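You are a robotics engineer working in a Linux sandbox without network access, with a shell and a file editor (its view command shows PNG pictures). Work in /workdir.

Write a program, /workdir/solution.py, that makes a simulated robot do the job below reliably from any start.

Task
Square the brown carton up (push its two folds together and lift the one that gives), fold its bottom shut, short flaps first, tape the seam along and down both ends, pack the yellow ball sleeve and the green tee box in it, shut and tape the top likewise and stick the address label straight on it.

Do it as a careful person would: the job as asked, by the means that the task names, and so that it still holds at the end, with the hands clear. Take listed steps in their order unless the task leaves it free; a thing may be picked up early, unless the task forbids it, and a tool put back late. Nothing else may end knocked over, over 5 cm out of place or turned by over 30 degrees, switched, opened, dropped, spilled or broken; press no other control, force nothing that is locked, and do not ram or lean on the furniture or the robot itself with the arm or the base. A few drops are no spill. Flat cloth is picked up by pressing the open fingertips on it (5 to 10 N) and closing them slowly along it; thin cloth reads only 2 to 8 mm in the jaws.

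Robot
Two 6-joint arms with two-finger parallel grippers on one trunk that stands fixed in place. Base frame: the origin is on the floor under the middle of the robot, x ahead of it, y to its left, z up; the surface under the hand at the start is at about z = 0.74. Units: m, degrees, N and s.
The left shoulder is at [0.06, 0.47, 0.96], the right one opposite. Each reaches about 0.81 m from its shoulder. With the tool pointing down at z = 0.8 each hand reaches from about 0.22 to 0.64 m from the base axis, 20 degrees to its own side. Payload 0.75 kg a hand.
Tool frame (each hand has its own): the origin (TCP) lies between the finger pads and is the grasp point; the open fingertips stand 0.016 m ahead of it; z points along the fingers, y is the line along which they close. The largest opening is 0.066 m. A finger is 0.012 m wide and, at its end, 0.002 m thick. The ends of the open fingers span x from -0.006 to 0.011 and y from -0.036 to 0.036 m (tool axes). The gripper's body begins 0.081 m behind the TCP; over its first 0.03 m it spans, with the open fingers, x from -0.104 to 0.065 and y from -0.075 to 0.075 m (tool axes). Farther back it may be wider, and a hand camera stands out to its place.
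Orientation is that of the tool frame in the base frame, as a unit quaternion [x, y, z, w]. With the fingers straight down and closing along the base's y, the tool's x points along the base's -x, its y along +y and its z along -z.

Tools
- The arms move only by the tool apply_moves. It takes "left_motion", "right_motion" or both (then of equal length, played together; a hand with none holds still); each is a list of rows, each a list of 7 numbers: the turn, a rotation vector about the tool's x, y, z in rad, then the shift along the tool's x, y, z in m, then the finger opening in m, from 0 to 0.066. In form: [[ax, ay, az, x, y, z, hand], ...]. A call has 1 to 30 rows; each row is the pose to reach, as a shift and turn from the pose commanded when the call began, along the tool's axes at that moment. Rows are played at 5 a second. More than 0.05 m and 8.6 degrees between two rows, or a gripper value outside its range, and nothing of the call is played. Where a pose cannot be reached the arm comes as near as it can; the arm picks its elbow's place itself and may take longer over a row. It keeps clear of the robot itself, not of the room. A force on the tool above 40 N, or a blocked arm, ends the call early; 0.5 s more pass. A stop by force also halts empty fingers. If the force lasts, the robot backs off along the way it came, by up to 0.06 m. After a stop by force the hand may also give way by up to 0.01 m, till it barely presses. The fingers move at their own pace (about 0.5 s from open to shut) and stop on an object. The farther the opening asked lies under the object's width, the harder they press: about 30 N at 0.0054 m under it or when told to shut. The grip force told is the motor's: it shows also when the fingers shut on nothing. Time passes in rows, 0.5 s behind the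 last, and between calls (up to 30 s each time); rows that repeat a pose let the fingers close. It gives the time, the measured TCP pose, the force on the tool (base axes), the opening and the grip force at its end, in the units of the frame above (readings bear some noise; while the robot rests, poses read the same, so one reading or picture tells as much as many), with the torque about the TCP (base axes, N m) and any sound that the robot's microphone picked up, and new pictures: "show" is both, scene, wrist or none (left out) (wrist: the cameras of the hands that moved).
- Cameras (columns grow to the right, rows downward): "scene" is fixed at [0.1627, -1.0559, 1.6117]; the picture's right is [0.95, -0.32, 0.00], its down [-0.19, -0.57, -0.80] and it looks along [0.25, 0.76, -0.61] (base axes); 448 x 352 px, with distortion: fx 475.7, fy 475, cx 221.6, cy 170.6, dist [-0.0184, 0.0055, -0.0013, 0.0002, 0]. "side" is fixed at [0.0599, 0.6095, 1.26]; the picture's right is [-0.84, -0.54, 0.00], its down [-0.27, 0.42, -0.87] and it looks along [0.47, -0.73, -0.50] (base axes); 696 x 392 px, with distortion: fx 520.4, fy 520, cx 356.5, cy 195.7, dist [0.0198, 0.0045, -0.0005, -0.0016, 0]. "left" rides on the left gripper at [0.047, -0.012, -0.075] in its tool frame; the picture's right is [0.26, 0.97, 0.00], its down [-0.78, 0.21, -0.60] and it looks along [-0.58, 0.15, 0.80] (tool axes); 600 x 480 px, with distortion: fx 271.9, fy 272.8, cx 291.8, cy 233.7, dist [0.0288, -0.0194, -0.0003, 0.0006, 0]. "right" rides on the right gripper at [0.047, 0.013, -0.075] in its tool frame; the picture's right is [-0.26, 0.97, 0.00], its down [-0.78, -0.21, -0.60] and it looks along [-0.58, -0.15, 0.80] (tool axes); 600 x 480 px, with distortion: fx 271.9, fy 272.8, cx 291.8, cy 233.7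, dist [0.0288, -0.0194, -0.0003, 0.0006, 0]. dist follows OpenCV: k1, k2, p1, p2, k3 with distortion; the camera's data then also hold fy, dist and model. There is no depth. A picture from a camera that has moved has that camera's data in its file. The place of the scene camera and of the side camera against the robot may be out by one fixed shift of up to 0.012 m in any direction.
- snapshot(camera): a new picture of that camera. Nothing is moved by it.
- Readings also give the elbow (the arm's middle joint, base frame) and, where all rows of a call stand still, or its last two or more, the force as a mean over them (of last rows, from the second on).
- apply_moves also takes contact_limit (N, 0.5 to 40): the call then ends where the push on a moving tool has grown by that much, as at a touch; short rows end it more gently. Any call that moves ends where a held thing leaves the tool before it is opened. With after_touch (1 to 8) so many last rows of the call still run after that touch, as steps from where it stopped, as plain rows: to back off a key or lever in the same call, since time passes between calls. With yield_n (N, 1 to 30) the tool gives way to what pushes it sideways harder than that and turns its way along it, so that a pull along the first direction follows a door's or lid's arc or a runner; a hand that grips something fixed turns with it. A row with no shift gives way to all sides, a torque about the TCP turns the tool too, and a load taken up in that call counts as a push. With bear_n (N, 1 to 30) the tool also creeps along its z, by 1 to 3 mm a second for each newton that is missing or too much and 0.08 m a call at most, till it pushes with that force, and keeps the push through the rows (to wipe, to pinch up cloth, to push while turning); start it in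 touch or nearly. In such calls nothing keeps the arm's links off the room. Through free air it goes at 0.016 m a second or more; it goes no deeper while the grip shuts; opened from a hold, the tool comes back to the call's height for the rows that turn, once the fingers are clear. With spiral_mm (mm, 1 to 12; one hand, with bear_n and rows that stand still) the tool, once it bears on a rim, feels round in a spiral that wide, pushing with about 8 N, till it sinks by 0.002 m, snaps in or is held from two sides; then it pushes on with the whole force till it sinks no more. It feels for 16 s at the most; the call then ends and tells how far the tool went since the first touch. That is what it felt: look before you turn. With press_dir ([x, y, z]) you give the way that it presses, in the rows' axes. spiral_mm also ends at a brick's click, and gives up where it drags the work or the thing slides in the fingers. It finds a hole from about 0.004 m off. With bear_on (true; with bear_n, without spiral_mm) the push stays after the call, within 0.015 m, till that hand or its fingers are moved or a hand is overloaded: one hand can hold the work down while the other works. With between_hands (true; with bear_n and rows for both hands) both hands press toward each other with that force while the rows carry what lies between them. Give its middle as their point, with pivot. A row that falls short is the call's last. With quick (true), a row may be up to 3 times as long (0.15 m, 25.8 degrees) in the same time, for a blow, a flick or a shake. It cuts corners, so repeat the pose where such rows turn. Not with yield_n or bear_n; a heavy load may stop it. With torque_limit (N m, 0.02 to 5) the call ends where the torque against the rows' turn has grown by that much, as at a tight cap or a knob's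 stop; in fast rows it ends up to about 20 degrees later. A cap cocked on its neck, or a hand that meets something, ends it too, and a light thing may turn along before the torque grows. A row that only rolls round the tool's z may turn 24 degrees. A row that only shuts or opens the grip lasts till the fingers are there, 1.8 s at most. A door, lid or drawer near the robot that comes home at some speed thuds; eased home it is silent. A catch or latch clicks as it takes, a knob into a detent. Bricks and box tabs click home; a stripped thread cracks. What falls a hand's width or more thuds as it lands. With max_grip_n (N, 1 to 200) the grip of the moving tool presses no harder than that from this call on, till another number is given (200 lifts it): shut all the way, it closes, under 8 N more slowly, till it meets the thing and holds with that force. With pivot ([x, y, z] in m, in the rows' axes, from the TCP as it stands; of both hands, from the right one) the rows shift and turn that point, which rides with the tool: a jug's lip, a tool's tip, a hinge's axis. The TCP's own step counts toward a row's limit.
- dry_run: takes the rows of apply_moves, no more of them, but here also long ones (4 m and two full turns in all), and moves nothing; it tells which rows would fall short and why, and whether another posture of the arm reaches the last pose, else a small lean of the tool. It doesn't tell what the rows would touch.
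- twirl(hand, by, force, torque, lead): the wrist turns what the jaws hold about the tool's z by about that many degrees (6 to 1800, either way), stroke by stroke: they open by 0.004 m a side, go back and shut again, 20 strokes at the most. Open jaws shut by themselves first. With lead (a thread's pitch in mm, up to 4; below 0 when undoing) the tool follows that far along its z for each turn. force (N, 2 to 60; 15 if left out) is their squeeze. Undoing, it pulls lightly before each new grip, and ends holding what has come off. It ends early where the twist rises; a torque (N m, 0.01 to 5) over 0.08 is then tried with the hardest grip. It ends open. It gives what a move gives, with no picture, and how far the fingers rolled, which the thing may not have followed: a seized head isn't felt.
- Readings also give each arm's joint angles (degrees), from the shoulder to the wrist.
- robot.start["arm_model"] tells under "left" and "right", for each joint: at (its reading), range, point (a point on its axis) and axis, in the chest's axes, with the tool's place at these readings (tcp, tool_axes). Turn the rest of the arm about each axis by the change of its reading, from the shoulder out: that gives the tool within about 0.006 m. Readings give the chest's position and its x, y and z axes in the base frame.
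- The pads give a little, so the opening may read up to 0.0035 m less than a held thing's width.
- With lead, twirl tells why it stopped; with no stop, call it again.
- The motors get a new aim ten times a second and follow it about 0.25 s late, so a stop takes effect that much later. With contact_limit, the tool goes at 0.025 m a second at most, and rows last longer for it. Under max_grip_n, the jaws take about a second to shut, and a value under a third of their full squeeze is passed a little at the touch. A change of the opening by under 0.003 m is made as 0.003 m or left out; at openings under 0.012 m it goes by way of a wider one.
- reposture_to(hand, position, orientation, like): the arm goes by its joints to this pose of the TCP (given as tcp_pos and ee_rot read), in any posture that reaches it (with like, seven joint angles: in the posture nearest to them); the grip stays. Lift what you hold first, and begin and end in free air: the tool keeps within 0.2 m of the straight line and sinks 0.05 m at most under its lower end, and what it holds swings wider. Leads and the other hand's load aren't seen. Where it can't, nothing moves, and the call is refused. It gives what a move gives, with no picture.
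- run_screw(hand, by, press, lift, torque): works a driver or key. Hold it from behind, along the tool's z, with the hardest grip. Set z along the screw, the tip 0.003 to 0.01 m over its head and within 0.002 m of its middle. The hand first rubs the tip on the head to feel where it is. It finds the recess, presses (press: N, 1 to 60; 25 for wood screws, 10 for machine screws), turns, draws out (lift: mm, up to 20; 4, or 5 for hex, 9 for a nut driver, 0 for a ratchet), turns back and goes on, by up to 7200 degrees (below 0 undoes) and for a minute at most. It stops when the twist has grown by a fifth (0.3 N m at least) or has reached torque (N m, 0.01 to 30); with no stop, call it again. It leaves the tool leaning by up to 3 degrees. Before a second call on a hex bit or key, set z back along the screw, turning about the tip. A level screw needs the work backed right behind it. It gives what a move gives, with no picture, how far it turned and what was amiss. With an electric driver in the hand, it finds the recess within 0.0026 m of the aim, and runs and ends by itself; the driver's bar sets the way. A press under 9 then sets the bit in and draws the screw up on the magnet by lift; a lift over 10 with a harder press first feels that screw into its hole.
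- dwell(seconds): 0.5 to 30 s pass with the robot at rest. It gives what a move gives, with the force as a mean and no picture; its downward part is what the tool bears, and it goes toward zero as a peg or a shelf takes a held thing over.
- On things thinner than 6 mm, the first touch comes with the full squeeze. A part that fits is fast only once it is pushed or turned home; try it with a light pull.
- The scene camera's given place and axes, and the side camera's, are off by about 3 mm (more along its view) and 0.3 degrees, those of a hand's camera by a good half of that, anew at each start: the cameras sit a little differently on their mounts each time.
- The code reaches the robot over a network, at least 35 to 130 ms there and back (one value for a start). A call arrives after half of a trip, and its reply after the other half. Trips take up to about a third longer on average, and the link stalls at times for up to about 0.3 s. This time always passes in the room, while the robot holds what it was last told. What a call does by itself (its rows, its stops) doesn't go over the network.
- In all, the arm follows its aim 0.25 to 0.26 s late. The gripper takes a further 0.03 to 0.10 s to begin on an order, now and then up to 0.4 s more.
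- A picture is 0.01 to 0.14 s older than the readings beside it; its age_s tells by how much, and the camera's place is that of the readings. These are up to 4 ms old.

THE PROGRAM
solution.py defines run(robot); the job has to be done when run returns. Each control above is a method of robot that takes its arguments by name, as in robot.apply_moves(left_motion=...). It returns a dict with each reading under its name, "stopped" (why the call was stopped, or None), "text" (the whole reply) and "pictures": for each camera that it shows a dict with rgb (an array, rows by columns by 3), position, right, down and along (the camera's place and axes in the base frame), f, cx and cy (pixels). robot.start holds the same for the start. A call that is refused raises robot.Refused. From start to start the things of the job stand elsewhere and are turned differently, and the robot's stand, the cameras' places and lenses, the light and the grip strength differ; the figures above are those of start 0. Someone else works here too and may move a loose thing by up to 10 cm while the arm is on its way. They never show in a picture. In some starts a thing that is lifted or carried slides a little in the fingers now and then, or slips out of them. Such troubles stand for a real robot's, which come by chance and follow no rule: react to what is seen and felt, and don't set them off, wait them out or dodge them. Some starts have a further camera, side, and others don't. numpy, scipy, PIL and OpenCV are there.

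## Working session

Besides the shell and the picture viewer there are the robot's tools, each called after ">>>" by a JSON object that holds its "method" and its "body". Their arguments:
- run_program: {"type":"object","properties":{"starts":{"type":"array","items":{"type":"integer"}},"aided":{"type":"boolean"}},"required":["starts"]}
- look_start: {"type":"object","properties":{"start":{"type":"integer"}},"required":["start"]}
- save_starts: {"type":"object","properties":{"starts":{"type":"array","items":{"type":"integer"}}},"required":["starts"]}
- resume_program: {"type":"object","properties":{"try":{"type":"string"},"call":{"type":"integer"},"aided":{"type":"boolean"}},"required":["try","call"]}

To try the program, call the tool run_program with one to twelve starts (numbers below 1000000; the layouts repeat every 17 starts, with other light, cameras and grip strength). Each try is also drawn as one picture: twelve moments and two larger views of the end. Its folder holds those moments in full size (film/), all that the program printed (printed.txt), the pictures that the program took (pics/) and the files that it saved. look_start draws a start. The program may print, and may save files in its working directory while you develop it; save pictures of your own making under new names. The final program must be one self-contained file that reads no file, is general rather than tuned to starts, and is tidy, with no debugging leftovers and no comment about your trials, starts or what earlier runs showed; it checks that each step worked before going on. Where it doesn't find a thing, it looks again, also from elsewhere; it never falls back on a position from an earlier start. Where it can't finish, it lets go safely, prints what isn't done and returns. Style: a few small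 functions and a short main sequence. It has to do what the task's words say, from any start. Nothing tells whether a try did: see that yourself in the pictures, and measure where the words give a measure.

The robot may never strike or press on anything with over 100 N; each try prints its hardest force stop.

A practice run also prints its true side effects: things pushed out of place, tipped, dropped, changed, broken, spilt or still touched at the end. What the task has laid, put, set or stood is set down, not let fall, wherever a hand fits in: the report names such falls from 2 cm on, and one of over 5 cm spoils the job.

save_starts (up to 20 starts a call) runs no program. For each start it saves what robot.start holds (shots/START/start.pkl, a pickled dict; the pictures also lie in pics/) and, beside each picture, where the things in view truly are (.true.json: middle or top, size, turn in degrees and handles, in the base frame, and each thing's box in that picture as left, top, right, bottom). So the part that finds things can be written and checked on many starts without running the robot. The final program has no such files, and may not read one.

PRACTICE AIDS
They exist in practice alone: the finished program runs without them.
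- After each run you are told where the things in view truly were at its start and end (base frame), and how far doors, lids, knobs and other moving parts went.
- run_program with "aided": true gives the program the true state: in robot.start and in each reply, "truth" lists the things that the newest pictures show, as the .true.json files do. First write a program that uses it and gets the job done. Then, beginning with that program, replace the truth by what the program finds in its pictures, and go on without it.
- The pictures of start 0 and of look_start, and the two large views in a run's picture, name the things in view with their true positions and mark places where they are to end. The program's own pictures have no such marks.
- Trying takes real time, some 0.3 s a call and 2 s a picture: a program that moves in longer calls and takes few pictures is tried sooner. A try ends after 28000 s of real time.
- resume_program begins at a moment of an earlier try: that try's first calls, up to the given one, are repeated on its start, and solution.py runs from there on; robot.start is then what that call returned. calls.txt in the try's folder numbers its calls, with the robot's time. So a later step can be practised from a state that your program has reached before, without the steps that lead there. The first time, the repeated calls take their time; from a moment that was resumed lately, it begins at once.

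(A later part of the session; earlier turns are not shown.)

```bash
cd /workdir/new && cat b_vision.py d_things.py
```

```text
# ---------------------------------------------------------------- vision

def sample(image, pixels):
    pixels = np.asarray(pixels, np.float32)
    rows = pixels.reshape(-1, pixels.shape[-2], 2)
    values = cv2.remap(image, rows[..., 0], rows[..., 1], cv2.INTER_LINEAR)
    return values.reshape(pixels.shape[:-1] + image.shape[2:])


class Camera:
    """A lens, its pose (on the tool, if an arm carries it) and the tint in which it shows the table."""

    def __init__(self, name, picture, mount, arm):
        self.name, self.mount, self.arm, self.white = name, mount, arm, np.zeros(3)
        self.size = np.shape(picture["rgb"])[:2]
        self.K = np.array([[picture["f"], 0, picture["cx"]], [0, picture.get("fy", picture["f"]), picture["cy"]], Z])
        self.dist = np.array(picture.get("dist", np.zeros(5)), float)

    def pixels(self, points):
        x, y = np.moveaxis(points[..., :2] / np.maximum(points[..., 2:], 0.002), -1, 0)
        k1, k2, p1, p2, _ = self.dist
        r2 = np.minimum(x * x + y * y, 2.2)
        scale = 1 + k1 * r2 + k2 * r2 * r2 + 2 * (p1 * np.clip(y, -2, 2) + p2 * np.clip(x, -2, 2))
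        pixels = np.stack([x * scale + p2 * r2, y * scale + p1 * r2], -1) * np.diag(self.K)[:2] + self.K[:2, 2]
        return np.where(points[..., 2:] > 0, pixels, -1e4)

    def rays(self, pixels):
        flat = cv2.undistortPoints(np.asarray(pixels, float).reshape(-1, 1, 2), self.K, self.dist)[:, 0]
        return unit(np.column_stack([flat, np.ones(len(flat))]))


class View:
    """What a camera sees from the pose T; `free` is where no part of the robot is in the picture."""

    def __init__(self, camera, T):
        self.camera, self.T, self.free = camera, T, np.ones(camera.size, np.uint8)

    def without(self, boxes):
        for box in boxes:
            points = at(inv(self.T), corners([box]))
            if points[:, 2].max() > 0.005:
                points[:, 2] = np.maximum(points[:, 2], 0.005)
                cv2.fillConvexPoly(self.free, cv2.convexHull(self.camera.pixels(points).astype(np.int32)), 0)
        self.free = cv2.erode(self.free, np.ones((9, 9), np.uint8))
        return self

    def develop(self, picture):
        """Take in the picture. A tint is the logarithm of red over green, green over blue and brightness."""
        self.rgb = np.asarray(picture["rgb"])
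        logs = np.log(cv2.GaussianBlur(self.rgb.astype(np.float32), (0, 0), 0.9) + 6)
        self.tint = (logs @ [[1, 0, 1 / 3], [-1, 1, 1 / 3], [0, -1, 1 / 3]] - self.camera.white).astype(np.float32)
        return self

    def posed(self, T):
        other = copy.copy(self)
        other.T = T
        return other

    def project(self, points):
        return self.camera.pixels(at(inv(self.T), points))

    def sees(self, points):
        return sample(self.free, self.project(points)) > 0

    def hits(self, boxes, pixels):
        return first_hit(boxes, self.T[:3, 3], self.camera.rays(pixels) @ self.T[:3, :3].T)

    def likeness(self, colour):
        """From 1 where the picture has this colour to -1 where it has another; 0 where the robot is."""
        unlike = (((self.tint - colour.tint) / colour.spread) ** 2).sum(-1)
        return ((2 / (1 + unlike ** 2) - 1) * self.free).astype(np.float32)


class Colour:
    """A tint, how much it may vary, and the mix of tints that best sets it off from what is around."""

    def __init__(self, tint, spread, contrast):
        self.tint, self.spread, self.contrast = np.array([tint, spread, contrast], np.float32)


def solve(misses, x, spread, scale):
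    """One least squares step that plays down misses beyond `scale`; x is expected within `spread` of zero."""
    free = np.flatnonzero(spread)
    miss = misses(x)
    slopes = np.column_stack([(misses(x + 1e-3 * spread * u) - miss) / 1e-3 for u in np.eye(len(x))[free]])
    weighed = slopes.T * 0.05 / (1 + (miss / scale) ** 2) ** 2
    step = np.zeros(len(x))
    step[free] = np.linalg.solve(weighed @ slopes + np.eye(len(free)), weighed @ miss + x[free] / spread[free])
    return x - spread * step


class Matches:
    """The features that two of the views share: for each, the two views' indices and its ray in either camera."""

    def __init__(self, views):
        sift, features, found = cv2.SIFT_create(contrastThreshold=0.02), [], []
        for index, view in enumerate(views):
            points, looks = sift.detectAndCompute(cv2.cvtColor(view.rgb, cv2.COLOR_RGB2GRAY), view.free)
            if len(points) > 1:
                features.append((index, view.camera.rays([p.pt for p in points]), np.float32(unit(np.sqrt(looks)))))
        for (i, rays_i, looks_i), (j, rays_j, looks_j) in combinations(features, 2):
            unlike = 1 - looks_i @ looks_j.T
            best, (first, second) = unlike.argmin(1), np.partition(unlike, 1, axis=1)[:, :2].T
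            sure = np.flatnonzero((unlike.argmin(0)[best] == np.arange(len(best))) & (first < 0.64 * second))
            found.append((np.tile([i, j], (len(sure), 1)), np.stack([rays_i[sure], rays_j[best[sure]]], 1)))
        self.pairs, self.rays = map(np.concatenate, zip(*found))

    def lines(self, views):
        """The first camera's place, the way to the second one, and the two rays in the room."""
        T = np.array([view.T for view in views])[self.pairs]
        return T[:, 0, :3, 3], T[:, 1, :3, 3] - T[:, 0, :3, 3], *np.einsum("nkij,nkj->kni", T[..., :3, :3], self.rays)

    def misses(self, views):
        """By about how many pixels the two rays miss each other."""
        _, base, a, b = self.lines(views)
        across_a, across_b = np.cross(base, a), np.cross(base, b)
        return 270 * (across_a * b).sum(1) / np.sqrt((across_a ** 2 + across_b ** 2).sum(1) + 1e-12)

    def places(self, views):
        origin, base, a, b = self.lines(views)
        normal = np.cross(a, b)
        depth = (np.cross(base, b) * normal).sum(1) / ((normal ** 2).sum(1) + 1e-12)
        good = (np.abs(self.misses(views)) < 1) & (depth > 0) & (np.linalg.norm(normal, axis=1) > 0.1)
        return (origin + depth[:, None] * a)[good]


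def scatter(boxes, count):
    """Points spread through the boxes, more of them in the larger ones."""
    area = np.array([np.sort(half)[1:].prod() for _, half in boxes])
    return place(boxes, RANDOM.choice(len(boxes), count, p=area / area.sum()), RANDOM.uniform(-1, 1, (count, 3)))


def search(views, patches, centre, spread):
    """The slide and turn, of about `spread` at most, that bring patches, each a colour and boxes, to where they are seen."""
    clues = [(scatter(boxes, 80 // len(patches)) - centre, [cv2.GaussianBlur(view.likeness(colour), (0, 0), 2) for view in views])
             for colour, boxes in patches]
    tries = RANDOM.uniform(-1, 1, (int(400 + 3e4 * spread[0] * spread[1]), 3)) * spread
    tries[0] = 0
    for blur in 0.8 ** np.arange(12):
        score = 0
        for points, images in clues:
            flat = (points @ [1, 1j, 0]) * np.exp(1j * tries[:, 2:]) + tries[:, :2] @ [[1], [1j]]
            placed = centre + np.stack(np.broadcast_arrays(flat.real, flat.imag, points[:, 2]), -1)
            score += sum(sample(image, view.project(placed)).mean(1) for view, image in zip(views, images))
        best = tries[np.argsort(-score)[:20]]
        tries = np.vstack([best, np.repeat(best, 20, 0) + RANDOM.normal(size=(400, 3)) * blur * [0.02, 0.02, spread[2] / 3]])
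    return pose(centre + np.r_[best[0, :2], 0], turned(best[0, 2] * Z)) @ pose(-centre)


def edge_points(boxes, spacing=0.006):
    """Points along the boxes' edges, as `place` takes them, and each one's direction."""
    owner, local, along = [], [], []
    for (index, (_, half)), k in product(enumerate(boxes), range(3)):
        n = int(2 * half[k] / spacing)
        for a, b in product((1, -1), repeat=2) if n > 1 else ():
            local += [np.roll([(2 * np.arange(n) + 1) / n - 1, [a] * n, [b] * n], k, axis=0).T]
            owner, along = owner + [index] * n, along + [np.eye(3)[k]] * n
    return np.array(owner), np.vstack(local), np.array(along)


def outline(view, boxes, others):
    """The edge points that lie on the boxes' outline in a view, with their pixels and outward directions."""
    owner, local, along = edge_points(boxes)
    points = place(boxes, owner, local)
    pixels = view.project(points)
    out = unit((view.project(place(boxes, owner, local + 0.01 * along)) - pixels + 1e-9) @ [[0, -1], [1, 0]])
    ahead, behind = (np.isfinite(view.hits(boxes, pixels + k * out)) for k in (0.4, -0.4))
    out[ahead] *= -1
    keep = (ahead != behind) & np.isinf(view.hits(boxes, pixels + 4 * out)) & view.sees(points)
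    keep &= first_hit(others, view.T[:3, 3], points - view.T[:3, 3]) > 1
    return owner[keep], local[keep], pixels[keep], out[keep]


def seek_edges(view, colour, pixels, out, reach):
    """From each pixel, the place along its direction where the colour ends, and whether there is one."""
    offsets = np.arange(-reach - 2, reach + 3)
    lines, across = pixels[:, None] + offsets[:, None] * out[:, None], out[:, None, ::-1] * [1, -1]
    values = sum(sample(view.tint, lines + k * across) for k in (-1.5, 0, 1.5)) @ colour.contrast / 3
    free = sample(view.free, lines) > 0
    fall = (values[:, :-2] - values[:, 2:]) * (free[:, :-2] & free[:, 2:])
    before, here, after = fall[:, :-2], fall[:, 1:-1], fall[:, 2:]
    merit = (np.minimum(here, 0.2) + 0.3 * here) * np.exp(-0.5 * (offsets[2:-2] / reach) ** 2)
    best = np.arange(len(pixels)), np.argmax(merit * (here >= np.maximum(before, after)), 1)
    fine = np.clip(0.5 * (after - before)[best] / np.maximum((2 * here - before - after)[best], 1e-6), -0.5, 0.5)
    return pixels + (offsets[2:-2][best[1]] + fine)[:, None] * out, here[best] > 0.07


def fit(scene, x, spread, others, reaches=(20, 14, 10, 6, 4, 3), more=lambda views: []):
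    """Find x so that scene(x), views and things, has the outlines that are seen; gives x and the share that fits."""
    for reach in reaches:
        (views, things), edges, count = scene(x), [], 0
        for (i, view), (k, thing) in product(enumerate(views), enumerate(things)):
            hiding = others + [box for other in things if other is not thing for box in other.boxes()]
            owner, local, pixels, out = outline(view, thing.looks(), hiding)
            if len(owner):
                found, clear = seek_edges(view, thing.colour, pixels, out, reach)
                edges.append((i, k, owner[clear], local[clear], found[clear], out[clear]))
                count += len(owner)

        def misses(x):
            views, things = scene(x)
            boxes = [thing.looks() for thing in things]
            return np.concatenate([more(views)] + [((views[i].project(place(boxes[k], owner, local)) - found) * out).sum(1)
                                                   for i, k, owner, local, found, out in edges])

        for _ in range(2):
            x = solve(misses, x, spread, max(1.5, reach / 3))
    return x, (np.abs(misses(x)) < 2.5).sum() / max(count, 30)


# ---------------------------------------------------------------- the things of the job

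BROWN = Colour((0.21, 0.3, -0.55), (0.11, 0.16, 0.8), (1, 1, 0))
YELLOW = Colour((0.02, 1.1, -0.35), (0.15, 0.55, 1), (0, 0.5, 0))
GREEN = Colour((-0.53, 0.26, -0.85), (0.35, 0.28, 1.2), (-1, 0, 0))
RUST = Colour((0.7, 0.4, -0.8), (0.55, 0.8, 1), (0.5, 0.2, 0))
RED = Colour((1.1, 0.15, -0.9), (0.5, 0.4, 1), (1, 0, 0))
SLATE = Colour((-0.06, -0.11, -1.0), (0.1, 0.12, 0.7), (0, 0, -0.5))
WHITE = Colour((0, -0.02, 0.2), (0.08, 0.1, 0.5), (-0.5, -0.5, 0.4))
TAPE = Colour((0.42, 0.92, -0.55), (0.25, 0.38, 1.2), (0, 1, 0))
LENGTH, WIDTH, HEIGHT, FLAP, CARD = 0.21, 0.15, 0.101, 0.0755, 0.003
TOP = HEIGHT / 2 + CARD
LABEL = np.array([0.095, 0.06, 0.0004])
ROLLER, ROLLER_RADIUS = np.array([0.1415, -0.0505, 0]), 0.012

# How far a thing may be from where it is thought to be: three shifts, three turns, a carton's skew and four folds.
SLIDING = np.r_[0.02, 0.02, 0, 0, 0, 0.2, np.zeros(5)]
RACKING = SLIDING + np.r_[np.zeros(6), 8, np.zeros(4)]
FLAPPING = RACKING + np.r_[np.zeros(7), [6] * 4]
HELD = np.r_[[0.005] * 3, [0.06] * 3, np.zeros(5)]


class Thing:
    """Something made of boxes, told by the colour of all but the `dull` ones and by `marks`, each a colour and boxes.

    Unless it is held, it rests at the height `floor`."""

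    def __init__(self, name, colour, boxes, dull=(), marks=(), mass=0.0):
        self.name, self.colour, self.bright, self.dull, self.marks = name, colour, list(boxes), list(dull), marks
        self.T, self.floor, self.spread, self.mass = np.eye(4), TABLE, SLIDING, mass

    def parts(self):
        return self.bright + self.dull

    def boxes(self):
        return carried(self.T, self.parts())

    def looks(self):
        return carried(self.T, self.bright)

    def patches(self):
        return [(self.colour, self.looks()), *[(colour, carried(self.T, boxes)) for colour, boxes in self.marks]]

    def grounded(self):
        if self.floor:
            self.T = moved(self.T, (self.floor - corners(self.boxes())[:, 2].min()) * Z)
        return self

    def placed(self, T, **changes):
        """A copy of it at another pose."""
        other = copy.copy(self)
        vars(other).update(changes, T=T)
        return other.grounded()

    def varied(self, x, **changes):
        return self.placed(swung(moved(self.T, x[:3]), turned(x[3:6])), **changes)


class Carton(Thing):
    """Its frame has x along the seam and z toward the upper flaps. Sides 0 and 1 are its ends (+x, -x), 2 and 3 its
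    long sides (+y, -y). `skew` is the angle between its walls; a flap's fold is 0 when open and 90 when shut."""

    def __init__(self):
        super().__init__("carton", BROWN, [])
        self.T, self.skew, self.upper, self.lower = pose(R=axes(-X, x=Y)), 2.0, np.zeros(4), np.zeros(4)

    def wall(self, side):
        """A frame at the middle of a wall's inner face, with x along it and y inward."""
        across = heading(self.skew)
        middle = (LENGTH * X, -LENGTH * X, WIDTH * across, -WIDTH * across)[side] / 2
        return pose(middle, rot(Z, (self.skew, self.skew + 180, 180, 0)[side]))

    def crease(self, side, fold=0.0, up=1):
        """A flap's frame, with x along its crease, z toward its end and y to its inner side."""
        return self.wall(side) @ pose(up * (HEIGHT / 2 - 0.004 * (side < 2)) * Z, rot(Y, 90 - 90 * up) @ rot(X, -fold))

    def flap(self, side, fold=None):
        """An upper flap's frame in the room."""
        return self.T @ self.crease(side, self.upper[side] if fold is None else fold)

    def parts(self, but=None):
        out = []
        for side, half in enumerate((WIDTH / 2, WIDTH / 2, LENGTH / 2, LENGTH / 2)):
            flap = [block([0.004 * (side < 2) - half, -CARD, 0], [half - 0.004 * (side < 2), 0, FLAP])]
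            out += carried(self.wall(side), [block([-half, -CARD, -HEIGHT / 2], [half, 0, HEIGHT / 2])])
            out += carried(self.crease(side, self.lower[side], -1), flap)
            out += carried(self.crease(side, self.upper[side]), flap * (side != but))
        return out

    def looks(self):
        return self.boxes()

    def varied(self, x):
        return super().varied(x, skew=self.skew + x[6], upper=self.upper + x[7:])

    def skewed(self, skew):
        """A copy with another skew, with side 2 where it is."""
        return self.placed(self.T @ pose(WIDTH / 2 * (heading(self.skew) - heading(skew))), skew=skew)


def cuboid(name, colour, *size):
    return Thing(name, colour, [(np.eye(4), np.array(size) / 2)])


def tape_gun():
    """Its frame has x from the handle to the head; it lies with z up."""
    roll = [(pose([0.036, 0.008, -0.001], rot(Z, a)), np.array([0.0505, 0.0135, 0.0235])) for a in range(0, 180, 30)]
    handle, head = block([-0.1515, -0.0275, -0.014], [-0.027, -0.0085, 0.013]), block([0.06, -0.063, -0.029], [0.154, -0.02, 0.029])
    return Thing("tape gun", RUST, [handle, *roll], [head], [(RED, [handle])], mass=0.45)


def label_feeder():
    """Its frame is that of the label on it, with x from the label's free end to its far end."""
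    body, back = (block([x, -0.059, -0.075], [0.095, 0.059, -0.001]) for x in (-0.013, 0.05))
    sides = [block([-0.013, k * 0.033, -0.04], [0.05, k * 0.059, -0.001]) for k in (1, -1)]
    return Thing("label feeder", WHITE, [(np.eye(4), LABEL / 2)], [body], [(SLATE, [back]), (SLATE, sides)])


def refine(views, things, others, slack):
    """The views, shifted by about `slack` at most, and the things, varied, so that they fit; and the share that does."""
    def scene(x):
        changes, shifts = np.split(x, [len(SLIDING) * len(things)])
        return ([view.posed(moved(view.T, shift)) for view, shift in zip(views, shifts.reshape(-1, 3))],
                [thing.varied(change) for thing, change in zip(things, np.split(changes, len(things)))])

    spread = np.concatenate([thing.spread if thing.floor else HELD for thing in things] + [np.full(3 * len(views), slack)])
    x, share = fit(scene, np.zeros(len(spread)), spread, others)
    return *scene(x), share


def sight(views, things, others, reach, slack=0.003):
    """Fit the things to the views; if need be, the first is searched for within `reach`. Gives the shifted views."""
    shifted, seen, share = refine(views, things, others, slack)
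    for _ in range(3):
        if share > 0.8:
            break
        change = search(views, things[0].patches(), things[0].T[:3, 3], reach)
        second = refine(views, [things[0].placed(change @ things[0].T), *things[1:]], others, slack)
        if second[2] > share + 0.05:
            shifted, seen, share = second
    if share < 0.55:
        raise Failed(f"the {things[0].name} is not to be seen")
    for thing, better in zip(things, seen):
        vars(thing).update(vars(better))
    return shifted


# ---------------------------------------------------------------- looking round

SURVEY = {"left": [[0, 4, 77, 20, 105, 7], [10, 12, 112, 86, 57, 0], [60, -16, 146, 36, -27, 126], [70, 15, 69, -20, 62, 86],
                   [56, 48, 37, -30, 56, -64], [70, 31, 48, -25, 76, -122], [58, 12, 84, -21, 68, -93],
                   [20, 28, 100, -86, -57, -143], [50, 18, 128, 55, -48, -149], [39, 9, 132, -73, -43, 129],
                   [70, 21, 104, 83, -37, 52]],
          "right": [[-9, -13, 98, -13, 77, -114], [-11, 2, 95, 37, 72, -60], [68, -35, 139, -57, 59, -25],
                    [90, 16, 87, -64, 95, -88], [53, 46, 42, -51, 88, -56], [71, 20, 72, -34, 69, -149],
                    [48, -12, 109, -22, 63, -133], [66, 10, 132, 87, -63, 129], [9, 0, 141, -91, -58, 92],
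                    [55, -14, 147, 86, -23, -140], [35, 13, 101, 42, 29, 153]]}
MID_TABLE = np.array([0.55, -0.1, TABLE])
UNSEEN = [block([0.2, -1, 0.7], [1, 1, 0.83]), block([0.62, -0.6, 0.7], [1, 0.3, 1.02])]


def grid(xs, ys, z=TABLE):
    return np.array([[x, y, z] for x in xs for y in ys])


def survey(rig):
    """Views from all round, each with the joint readings at which it was taken."""
    def shot(camera):
        rig.note(rig.robot.dwell(seconds=0.5))
        return rig.shoot(rig.view(camera)), camera.arm and camera.arm.q

    shots = []
    for arm in rig.arms:
        arm.travel(HOME)
    for arm in rig.arms:
        for q in SURVEY[arm.side]:
            arm.travel(np.radians(q + RANDOM.uniform(-2, 2, 6)))
            shots.append(shot(arm.camera))
        arm.travel(HOME)
    return shots + [shot(camera) for camera in rig.cameras]


class Calibration:
    """Finds the arms' and the cameras' errors from the shots of a survey."""

    def __init__(self, rig, shots):
        self.rig, self.shots, self.matches = rig, shots, Matches([view for view, _ in shots])
        arm = [0.045] * 6 + [0.003] * 3 + [0.006, 0.006, 0] + [0.002] * 2
        mounts = [np.array([3, 3, 5, 5, 5, 5]) * (0.0006 if camera.arm else 0.001) for camera in rig.cameras]
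        self.spread = np.concatenate([arm, arm, [0.007] * 3, *mounts])
        self.x = np.zeros(len(self.spread))

    def chains(self, x):
        return {arm: Chain(arm.side, error) for arm, error in zip(self.rig.arms, (x[:14], x[14:28]))}

    def mounts(self, x):
        return {camera: moved(camera.mount @ pose(error[:3], turned(error[3:])), x[28:31] * (not camera.arm))
                for camera, error in zip(self.rig.cameras, x[31:len(self.x)].reshape(-1, 6))}

    def views(self, x):
        chains, mounts = self.chains(x), self.mounts(x)
        return [view.posed((chains[view.camera.arm].forward(q) if view.camera.arm else np.eye(4)) @ mounts[view.camera])
                for view, q in self.shots]

    def roughly(self):
        """Make the views agree on their features."""
        for scale in (40, 28, 20, 14, 10, 7, 5, 3, 2, 1.5, 1, 1):
            self.x = solve(lambda x: self.matches.misses(self.views(x)), self.x, self.spread, scale)
        if len(self.matches.places(self.views(self.x))) < 300:
            raise Failed("the pictures have too little in common to calibrate the arms")
        return self.views(self.x)

    def finely(self, things):
        """Make them agree also on the outlines of things that lie on the table, and hand the result to the rig."""
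        def scene(x):
            slid = zip(things, np.split(x[len(self.x):], len(things)))
            return self.views(x), [thing.varied(shift) for thing, shift in slid]

        spread = np.r_[self.spread, np.tile(SLIDING, len(things))]
        x, _ = fit(scene, np.r_[self.x, np.zeros(len(spread) - len(self.x))], spread, [], (6, 4, 3), self.matches.misses)
        views, chains, mounts = self.views(x), self.chains(x), self.mounts(x)
        for arm in chains:
            arm.chain = arm.calibrated = chains[arm]
        for camera in mounts:
            camera.mount = mounts[camera]
        return views


def balance(camera, views):
    """Learn in which tint a camera shows the table."""
    top, own = grid(np.arange(0.36, 0.7, 0.01), np.arange(-0.6, 0.3, 0.01)), [v for v in views if v.camera is camera]
    tints = np.vstack([sample(view.tint, view.project(top))[view.sees(top)] for view in own])
    cast = np.median(tints[tints[:, 2] >= np.median(tints[:, 2])], 0)
    camera.white = camera.white + cast
    for view in own:
        view.tint -= cast


def anywhere(views, thing):
    """Find a thing, wherever on the table it lies."""
    thing = thing.placed(pose(MID_TABLE, thing.T[:3, :3]))
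    sight(views, [thing], [], (0.35, 0.8, np.pi), slack=0)
    return thing


def table_edge(views, lines):
    """Of lines of points at the table's height, the one that all the views show as an edge."""
    def sharpness(view):
        pixels, brightness = view.project(lines), view.tint[..., 2]
        out = unit(np.gradient(pixels, axis=1) @ [[0, -1], [1, 0]] + 1e-9)
        near, far = (np.abs(sample(brightness, pixels + k * out) - sample(brightness, pixels - k * out)) for k in (1.5, 5))
        return (np.minimum(near, np.minimum(far, 0.08)) * view.sees(lines)).sum(1)

    return lines[np.argmax(sum(map(sharpness, views)))]


def table_corner(views, things):
    """Where the table's near edge and its left end meet."""
    views = [view.without([box for thing in things for box in thing.boxes()]) for view in views]
    x, y, _ = np.array([thing.T[:3, 3] for thing in things]).T
    xs, ys = np.arange(0.2, x.min(), 0.002), np.arange(y.max() + 0.04, 0.9, 0.002)
    near = table_edge(views, np.array([grid([x], np.arange(-0.5, 0.25, 0.01)) for x in xs]))[0, 0]
    return near, table_edge(views, np.array([grid(near + np.arange(0.02, 0.4, 0.01), [y]) for y in ys]))[0, 1]


def clutter(points):
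    """A box round the features that stand over the table."""
    points = points[np.all((points > [0.5, -0.8, 0.83]) & (points < [1.1, 0.6, 1.15]), 1)]
    cells, counts = np.unique(np.round(points / 0.02), axis=0, return_counts=True)
    solid = 0.02 * cells[counts >= 4]
    return [block(solid.min(0) * [1, 1, 0] - [0.06, 0.04, 0], solid.max(0) + 0.04)] if len(solid) else []


def look_round(rig):
    """Calibrate the arms and the cameras, and find the things, the table's edges and what else stands about."""
    rig.furniture = FURNITURE + UNSEEN
    calibration = Calibration(rig, survey(rig))
    views = calibration.roughly()
    for camera in rig.cameras:
        balance(camera, views)
    things = [anywhere(views, thing) for thing in (
        Carton(), cuboid("ball sleeve", YELLOW, 0.135, 0.046, 0.046), cuboid("tee box", GREEN, 0.095, 0.05, 0.03))]
    views = calibration.finely(things)
    things = [anywhere(views, thing) for thing in [*things, label_feeder(), tape_gun()]]
    rig.carton, rig.sleeve, rig.tees, rig.feeder, rig.gun = rig.things = things
    if rig.carton.T[1, 0] < 0:
        rig.carton.T = swung(rig.carton.T, rot(Z, 180))
    rig.near_edge, rig.left_end = table_corner(views, things)
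    rig.furniture = FURNITURE + clutter(calibration.matches.places(views))
```

```bash
cd /workdir/new && sed -n 1,370p e_steps.py
```

```text
# ---------------------------------------------------------------- setting down, and trying again

def put_down(arm, place):
    """Set down what the hand holds, and let go."""
    hand, held = place @ inv(arm.in_hand), arm.held
    arm.begin(lambda: [moved(hand, 0.07 * Z), hand], margin=0.004)
    arm.move(moved(hand, 0.012 * Z))
    arm.leave(place)
    arm.move(moved(hand, 0.002 * Z), step=0.003)
    arm.jaws(min(arm.width + 0.025, OPEN))
    arm.shift(0.07 * Z, step=0.015)
    return held


def withdraw(arm):
    """Put back what the hand holds, and get it clear of whatever it touches."""
    arm.push = np.zeros(3)
    with suppress(Failed):
        if arm.held:
            put_down(arm, arm.origin)
        else:
            arm.let_go(np.clip(arm.width, 0.035, OPEN))


def seek(rig, thing, arms):
    """Look for a thing with these hands, from several sides if need be."""
    for around, reach in ((80, (0.12, 0.12, 0.8)), (40, (0.3, 0.3, 1.6)), (110, (0.5, 0.5, 1.6))):
        with suppress(Failed):
            for arm in arms:
                arm.watch(thing, around)
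            return rig.locate(thing, reach=reach)
    raise Failed(f"the {thing.name} is lost")


def attempt(step, rig, thing, *more, arms=None):
    """Do a step on a thing; where that fails, get the hands clear, look again and begin the step anew."""
    for _ in range(3):
        try:
            return step(rig, thing, *more)
        except Failed as why:
            print(f"Beginning a step anew, as {why}.")
        for arm in arms or rig.arms:
            withdraw(arm)
        seek(rig, thing, arms or rig.arms)
    return step(rig, thing, *more)


def slide(rig, carton, goal):
    """Drag the carton to a pose, with the right hand's fingertips pressed on its top."""
    arm, goal = rig.right, carton.placed(goal).T

    def path(lean, k):
        top, along = np.r_[carton.T[:2, 3], corners(carton.boxes())[:, 2].max()], carton.T[:3, 0]
        T = tool(top, tilt(along, lean), x=k * along)
        return [moved(T, 0.05 * Z), T, goal @ inv(carton.T) @ T]

    for _ in range(8):
        if distance(carton.T, goal) < 0.015 and angle(carton.T, goal) < 6:
            return
        _, start, end = path(*arm.begin(path, product((0, 10), (1, -1)), carton, OPEN))
        offset = arm.press(-8 * Z, start)
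        circles = max(round(angle(start, end) / 12 - distance(start, end) / 0.1), 0)
        arm.move(*[moved(blend(start, end, s), offset + 0.015 * (heading(360 * circles * s + 180) + X))
                   for s in np.linspace(0, 1, 12 * circles + 2)[1:]], step=0.01)
        carton.T = blend(pose(goal[:3, 3], carton.T[:3, :3]), goal, 0.7)
        arm.lift_off()
        rig.locate(carton, reach=(0.05, 0.05, 0.6))
    raise Failed("the carton does not slide into place")


# ---------------------------------------------------------------- squaring the carton

def fold(skew):
    """Where the fold that gives is, in the frame of the wall that lies on the table."""
    return LENGTH / 2 * X + WIDTH * heading(skew)


def on_lying(carton, tip, lean, x):
    """A tool pose given in the frame of the wall that lies on the table: x toward the fold that gives, y up."""
    return carton.T @ carton.wall(2) @ tool(tip, rot(Z, lean) @ -Y, x=x)


def at_low_fold(carton, off=0.0):
    return on_lying(carton, np.array([-LENGTH / 2 - 0.001 - off, -CARD, 0]), 45, -Z)


def at_high_fold(carton, skew, off=0.0):
    return on_lying(carton, fold(skew) + [0.005 + off, 0.001, 0], -38, X)


def on_upper_wall(carton, skew, side):
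    along, lean = {"left": (0.16, 35), "right": (0.04, -17)}[side]
    return on_lying(carton, fold(skew) + [-along, 0.005, 0], lean, SIGN[side] * X)


def from_above(*path):
    return [moved(path[0], 0.06 * Z), *path]


def push_folds(rig, carton):
    """Push the two folds together and lift the one that gives, till the walls stand upright."""
    left, right = rig.arms
    first = carton.skew if carton.skew > 10 else 0
    left.begin(lambda: from_above(at_low_fold(carton, 0.012)), work=carton, width=0.0, margin=0.005)
    right.begin(lambda: from_above(at_high_fold(carton, first, 0.012), at_high_fold(carton, 90)), work=carton, width=OPEN)
    low = moved(at_low_fold(carton), left.press(-4 * Z, at_low_fold(carton, 0.012)))
    offset = np.zeros(3) if first else right.press(-4 * Z, at_high_fold(carton, 0, 0.012))
    right.move(moved(at_high_fold(carton, first, 0.012), offset), step=0.01)
    foot = (carton.T @ carton.wall(2))[:3, :3]
    for skew, force in ((0, 0), (0, 22), (0, 22), (3, 22), (10, 22), (20, 22), (40, 12), (60, 10), (75, 10), (88, 6)):
        if skew >= first:
            right.push = force * foot @ unit(-LENGTH / 2 * X - fold(skew) - 0.05 * Y * (skew > 20))
            left.push, right.push = -right.push * [1, 1, 0] - 3 * Z, right.push - 3 * Z * (skew == 0)
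            rig.both(*[(low, moved(at_high_fold(carton, skew), offset))] * 2, step=0.005 if skew < 40 else 0.01)
    vars(carton).update(vars(carton.skewed(91)), spread=RACKING)
    left.push, right.push = np.zeros(3), -2 * foot[:, 0] - 11 * Z
    rig.both(*[(left.aim, right.aim)] * 3)
    left.shift(0.015 * Z - 0.02 * foot[:, 0], step=0.005)


def overbend(rig, carton):
    """While the left hand keeps the walls up, the right one takes over and bends them on, for they spring back."""
    left, right = rig.arms

    def top(side, skew=None):
        return on_upper_wall(carton, skew or carton.skew, side)

    left.begin(lambda: from_above(top("left")), work=carton, width=OPEN)
    if carton.skew < 75:
        raise Failed("the fold did not give")
    left.press(-10 * Z, top("left"))
    right.push = np.zeros(3)
    right.move(moved(right.aim, 0.015 * Z), moved(top("right"), 0.015 * Z), step=0.008)
    offset = right.press(-10 * Z, top("right"))
    left.lift_off()
    left.watch(carton, 100)
    for skew in (100, 110, 120, 130, 134):
        right.push = carton.T[:3, 0] - np.interp(skew, (100, 120), (10, 3)) * Z
        right.move(moved(top("right", skew), offset), step=0.01)
    right.push = np.zeros(3)
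    right.move(*[moved(top("right", skew), offset) for skew in range(130, 75, -5)], step=0.01)
    vars(carton).update(vars(carton.skewed(80)))
    right.lift_off()


def square(rig, carton):
    if carton.skew < 10:
        slide(rig, carton, rig.squaring_place)
    push_folds(rig, carton)
    overbend(rig, carton)
    rig.locate(carton)
    if carton.skew < 65:
        raise Failed("the carton fell flat again")


def over_edge(x, lean, k):
    """The tool's pose in a flap's frame, with the jaws over the flap's end."""
    return tool(np.array([x, -CARD / 2, FLAP - 0.028]), rot(Y, lean) @ -Z, y=k * Y)


def standing_up(carton, place, lean, k):
    """The path of the hand that takes the lying carton by its topmost flap and stands it at a place."""
    goal, hold = carton.placed(place).T, carton.crease(3) @ over_edge(0, lean, k)
    taken = carton.T @ swung(hold, rot(X, 15))
    halfway = blend(carton.T, goal, 0.4)
    halfway[2, 3] = TABLE + 0.19
    return [backed(taken, 0.06), taken, halfway @ hold, moved(goal, 0.045 * Z) @ hold, moved(goal, 0.001 * Z) @ hold]


STANDING_UP = list(product((-10, -20, -35, -50, -65), (1, -1)))


def stand_up(rig, carton):
    arm = rig.right
    path = partial(standing_up, carton, rig.bench)
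    _, taken, *rest = path(*arm.begin(path, STANDING_UP, carton, 0.04, dislike=lambda lean, k: abs(lean + 20) / 100))
    arm.grasp(taken, 22, 0.001, 0.014)
    arm.take(carton)
    arm.move(*rest, step=0.012)
    arm.leave(rig.bench)
    carton.spread = FLAPPING
    arm.let_go()


# ---------------------------------------------------------------- folding the flaps

def beside(rig, arm, side):
    """What the hand has to keep clear of while it works on a flap."""
    return arm.obstacles(rig.carton) + carried(rig.carton.T, rig.carton.parts(but=side))


def take_flap(arm, T):
    arm.grasp(T, 22, 0.001, 0.012)


def hold(rig, carton, arm, place):
    """Take the near long flap and slide the carton to a place."""
    def path(lean, k):
        hand = carton.crease(2, carton.upper[2]) @ over_edge(0.07 * SIGN[arm.side], lean * SIGN[arm.side], k)
        return [backed(carton.T @ hand, 0.06), carton.T @ hand, carton.placed(place).T @ hand]

    option = arm.begin(path, product((15, 30, 45, 60), (1, -1)), carton, 0.035, dislike=lambda lean, k: ((lean - 35) / 60) ** 2)
    _, start, end = path(*option)
    take_flap(arm, start)
    arm.move(moved(end, 0.002 * Z), end, step=0.01)
    carton.T = carton.placed(place).T


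def crease_short(rig, carton):
    """Break the right short flap's crease by bending it in the jaws, or else a push on it would rack the walls."""
    arm = rig.right

    def bent(x, lean, k, folds):
        return [moved(carton.flap(1, a), 0.002 * Z) @ over_edge(x, lean, k) for a in folds]

    def path(x, lean, k, to):
        poses = bent(x, lean, k, np.linspace(carton.upper[1], to, 4))
        return [backed(poses[0], 0.06), *poses]

    *grip, to = arm.begin(path, product((-0.035, 0, 0.035), range(-45, 46, 15), (1, -1), (36, 42, 48)), carton, 0.035,
                          boxes=beside(rig, arm, 1), dislike=lambda x, lean, k, to: (lean / 90) ** 2 - to / 25)
    take_flap(arm, path(*grip, to)[1])
    arm.move(*bent(*grip, np.r_[np.linspace(carton.upper[1], to, 12), np.linspace(to, 20, 5)]))
    carton.upper[1] = 20
    arm.let_go()


def push_short(rig, carton, side, to):
    """Push a short flap over with the shut fingertips, close to the wall that is held; gives the way back."""
    arm, near = rig.arms[side], 1 - 2 * side

    def pushing(option, folds, off=0.0):
        sway, lean, k = option
        tips = [rot(X, -a) @ [0.042 * near, -CARD - 0.002 - off, 0.056] for a in folds]
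        return [carton.flap(side, 0) @ tool(tip, rot(Y, sway) @ tilt(Y, lean), x=k * X) for tip in tips]

    def path(*option):
        return pushing(option, [carton.upper[side]], 0.045) + pushing(option, np.linspace(carton.upper[side], to, 5))

    option = arm.begin(path, product(range(-30, 31, 15), (15, 30), (1, -1)), carton, 0.0, boxes=beside(rig, arm, side))
    arm.move(*pushing(option, [carton.upper[side]], 0.008))
    arm.move(*pushing(option, np.linspace(carton.upper[side], to, 28)), step=0.005)
    carton.upper[side] = 90
    return pushing(option, np.linspace(to, 50, 8)) + pushing(option, [40], 0.04)


def pinch_short(rig, carton):
    """Pinch the right short flap down against its wall, so that it springs back no further than shut."""
    arm = rig.right

    def path(x, sway, k):
        return [carton.flap(1, 0) @ tool(np.array([x, y, z]), rot(Y, -sway) @ -Z, x=k * X)
                for y, z in ((0.018, 0.07), (0.018, -0.026), (0, -0.026))]

    above, wide, narrow = path(*arm.begin(path, product((0.015, 0.03, 0.04, 0.05), (10, 20, 30), (1, -1)), carton, OPEN,
                                          look=False, boxes=beside(rig, arm, 1), margin=0.02))
    arm.move(wide, step=0.008)
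    with suppress(Failed):  # the flap's end slips along the pad, which the robot may take for a loss
        arm.move(*[blend(wide, narrow, s) for s in (0.25, 0.5, 0.75)], grip=[0.055, 0.045, 0.035])
    with suppress(Failed):
        arm.move(narrow, narrow, grip=0.009)
    with suppress(Failed):
        arm.move(*[blend(narrow, wide, s) for s in (0.5, 1, 1)], grip=[0.04, 0.055, 0.055])
    arm.move(wide, above, grip=0.055)
    carton.upper[1] = 90


def bend_long(rig, carton, side, back_to):
    """The right hand takes a long flap by its side edge, bends it over and eases it back a way; it keeps hold."""
    arm, end = rig.right, 1 if side == 2 else -1

    def bent(lean, k, folds):
        hand = tool(np.array([end * (LENGTH / 2 - 0.023), -CARD / 2, 0.06]), rot(Y, end * lean) @ -Z, y=k * Y)
        return [carton.flap(side, a) @ hand for a in folds]

    def path(*grip):
        poses = bent(*grip, np.linspace(carton.upper[side], 78, 4))
        return [backed(poses[0], 0.06), *poses]

    grip = arm.begin(path, product((60, 75, 90, 105), (1, -1)), carton, 0.035, boxes=beside(rig, arm, side),
                     dislike=lambda lean, k: ((lean - 90) / 60) ** 2)
    take_flap(arm, path(*grip)[1])
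    if side == 2:
        carton.T = carton.placed(rig.bench).T
        arm.move(path(*grip)[1], step=0.01)
    arm.move(*bent(*grip, np.r_[np.linspace(carton.upper[side], 78, 16), np.linspace(78, back_to, 6)]))
    carton.upper[side] = back_to - 3


def on_flaps(rig, carton, way):
    """Bring the left hand over the seam; gives its poses on a way of places across and above the seam."""
    def path(lean, k):
        return [carton.T @ tool(np.array([0.065, y, TOP + z]), tilt(-X, lean), y=k * Y) for y, z in way]

    return path(*rig.left.begin(path, product((30, 40, 45), (1, -1)), carton, OPEN, dislike=lambda lean, k: -lean / 100))


def press_flaps(rig, carton, T):
    if rig.left.press(-15 * Z, T)[2] > 0.008:
        raise Failed("the flaps do not lie flat")
    carton.upper[:] = 90


def shut_right(rig, carton):
    """Fold the right short flap in, while the left hand holds the carton."""
    if not carton.lower.any() and carton.upper[1] < 12:
        crease_short(rig, carton)
    hold(rig, carton, rig.left, rig.bench)
    rig.right.move(*push_short(rig, carton, 1, 110), step=0.01)
    carton.upper[1] = 56
    pinch_short(rig, carton)


def shut_left(rig, carton):
    """Fold the left short flap in, and the far long flap over it, which then keeps it from coming up."""
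    hold(rig, carton, rig.right, rig.bench)
    rig.left.let_go()
    way_back = push_short(rig, carton, 0, 99)
    rig.right.let_go()
    bend_long(rig, carton, 3, 33)
    rig.right.let_go()
    rig.left.move(*way_back, step=0.01)
    rig.left.watch(carton)


def shut_long(rig, carton):
    """Fold the near long flap over, and press both long flaps down with the left hand, which stays there."""
    bend_long(rig, carton, 2, 62)
    _, *over, half, flat = on_flaps(rig, carton, ((-0.027, 0.097), (-0.027, 0.055), (-0.004, 0.044), (0.002, 0.025), (0, 0.002)))
    rig.left.move(*over, step=0.008)
    rig.left.push = -6 * Z
    rig.left.move(half, step=0.004)
    rig.right.let_go(0.025)
    press_flaps(rig, carton, flat)


def shut(rig, carton):
    for step in (shut_right, shut_left, shut_long):
        attempt(step, rig, carton)


# ---------------------------------------------------------------- taping

def take_gun(rig, gun):
    """Take the gun by the front of its handle; as it is lifted, it tips till the handle's end bears on the hand."""
    arm = rig.right
    taken = tool(np.array([-0.046, -0.018, -0.016]), tilt(X, 34), x=-X)
    arm.begin(lambda: from_above(gun.T @ taken), work=gun, width=0.045, margin=0.002)
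    arm.grasp(gun.T @ taken, 200, 0.012, 0.026)
    arm.take(gun)
    arm.in_hand = inv(tool(np.array([-0.051, -0.019, -0.0186]), tilt(X, 38), x=-X))
    arm.shift(0.12 * Z, step=0.01)


def rolling(rig, x, z, lean=0.0, pry=0.0):
    """The tool's pose with the gun upright and its roller x along the seam and z above the carton's top."""
    R = rot(Y, lean) @ axes(Y, x=-Z)
    T = pose(np.array([x, 0, TOP + z]) - R @ ROLLER, R) @ inv(rig.right.in_hand)
    return rig.carton.T @ swung(T, rot(Y, -pry))


WALL, TAPE_START, TAPE_END = -LENGTH / 2 - CARD - ROLLER_RADIUS, -0.048, 0.03


def roll_up(rig, carton):
    """Stick the tape's end on the right wall and roll it up to the wall's edge."""
    arm, hand = rig.right, partial(rolling, rig)
    arm.begin(lambda: [hand(WALL - 0.04, 0.02), hand(WALL, TAPE_START, 8), hand(WALL, TAPE_START, 8, 18), hand(WALL, 0.012),
```

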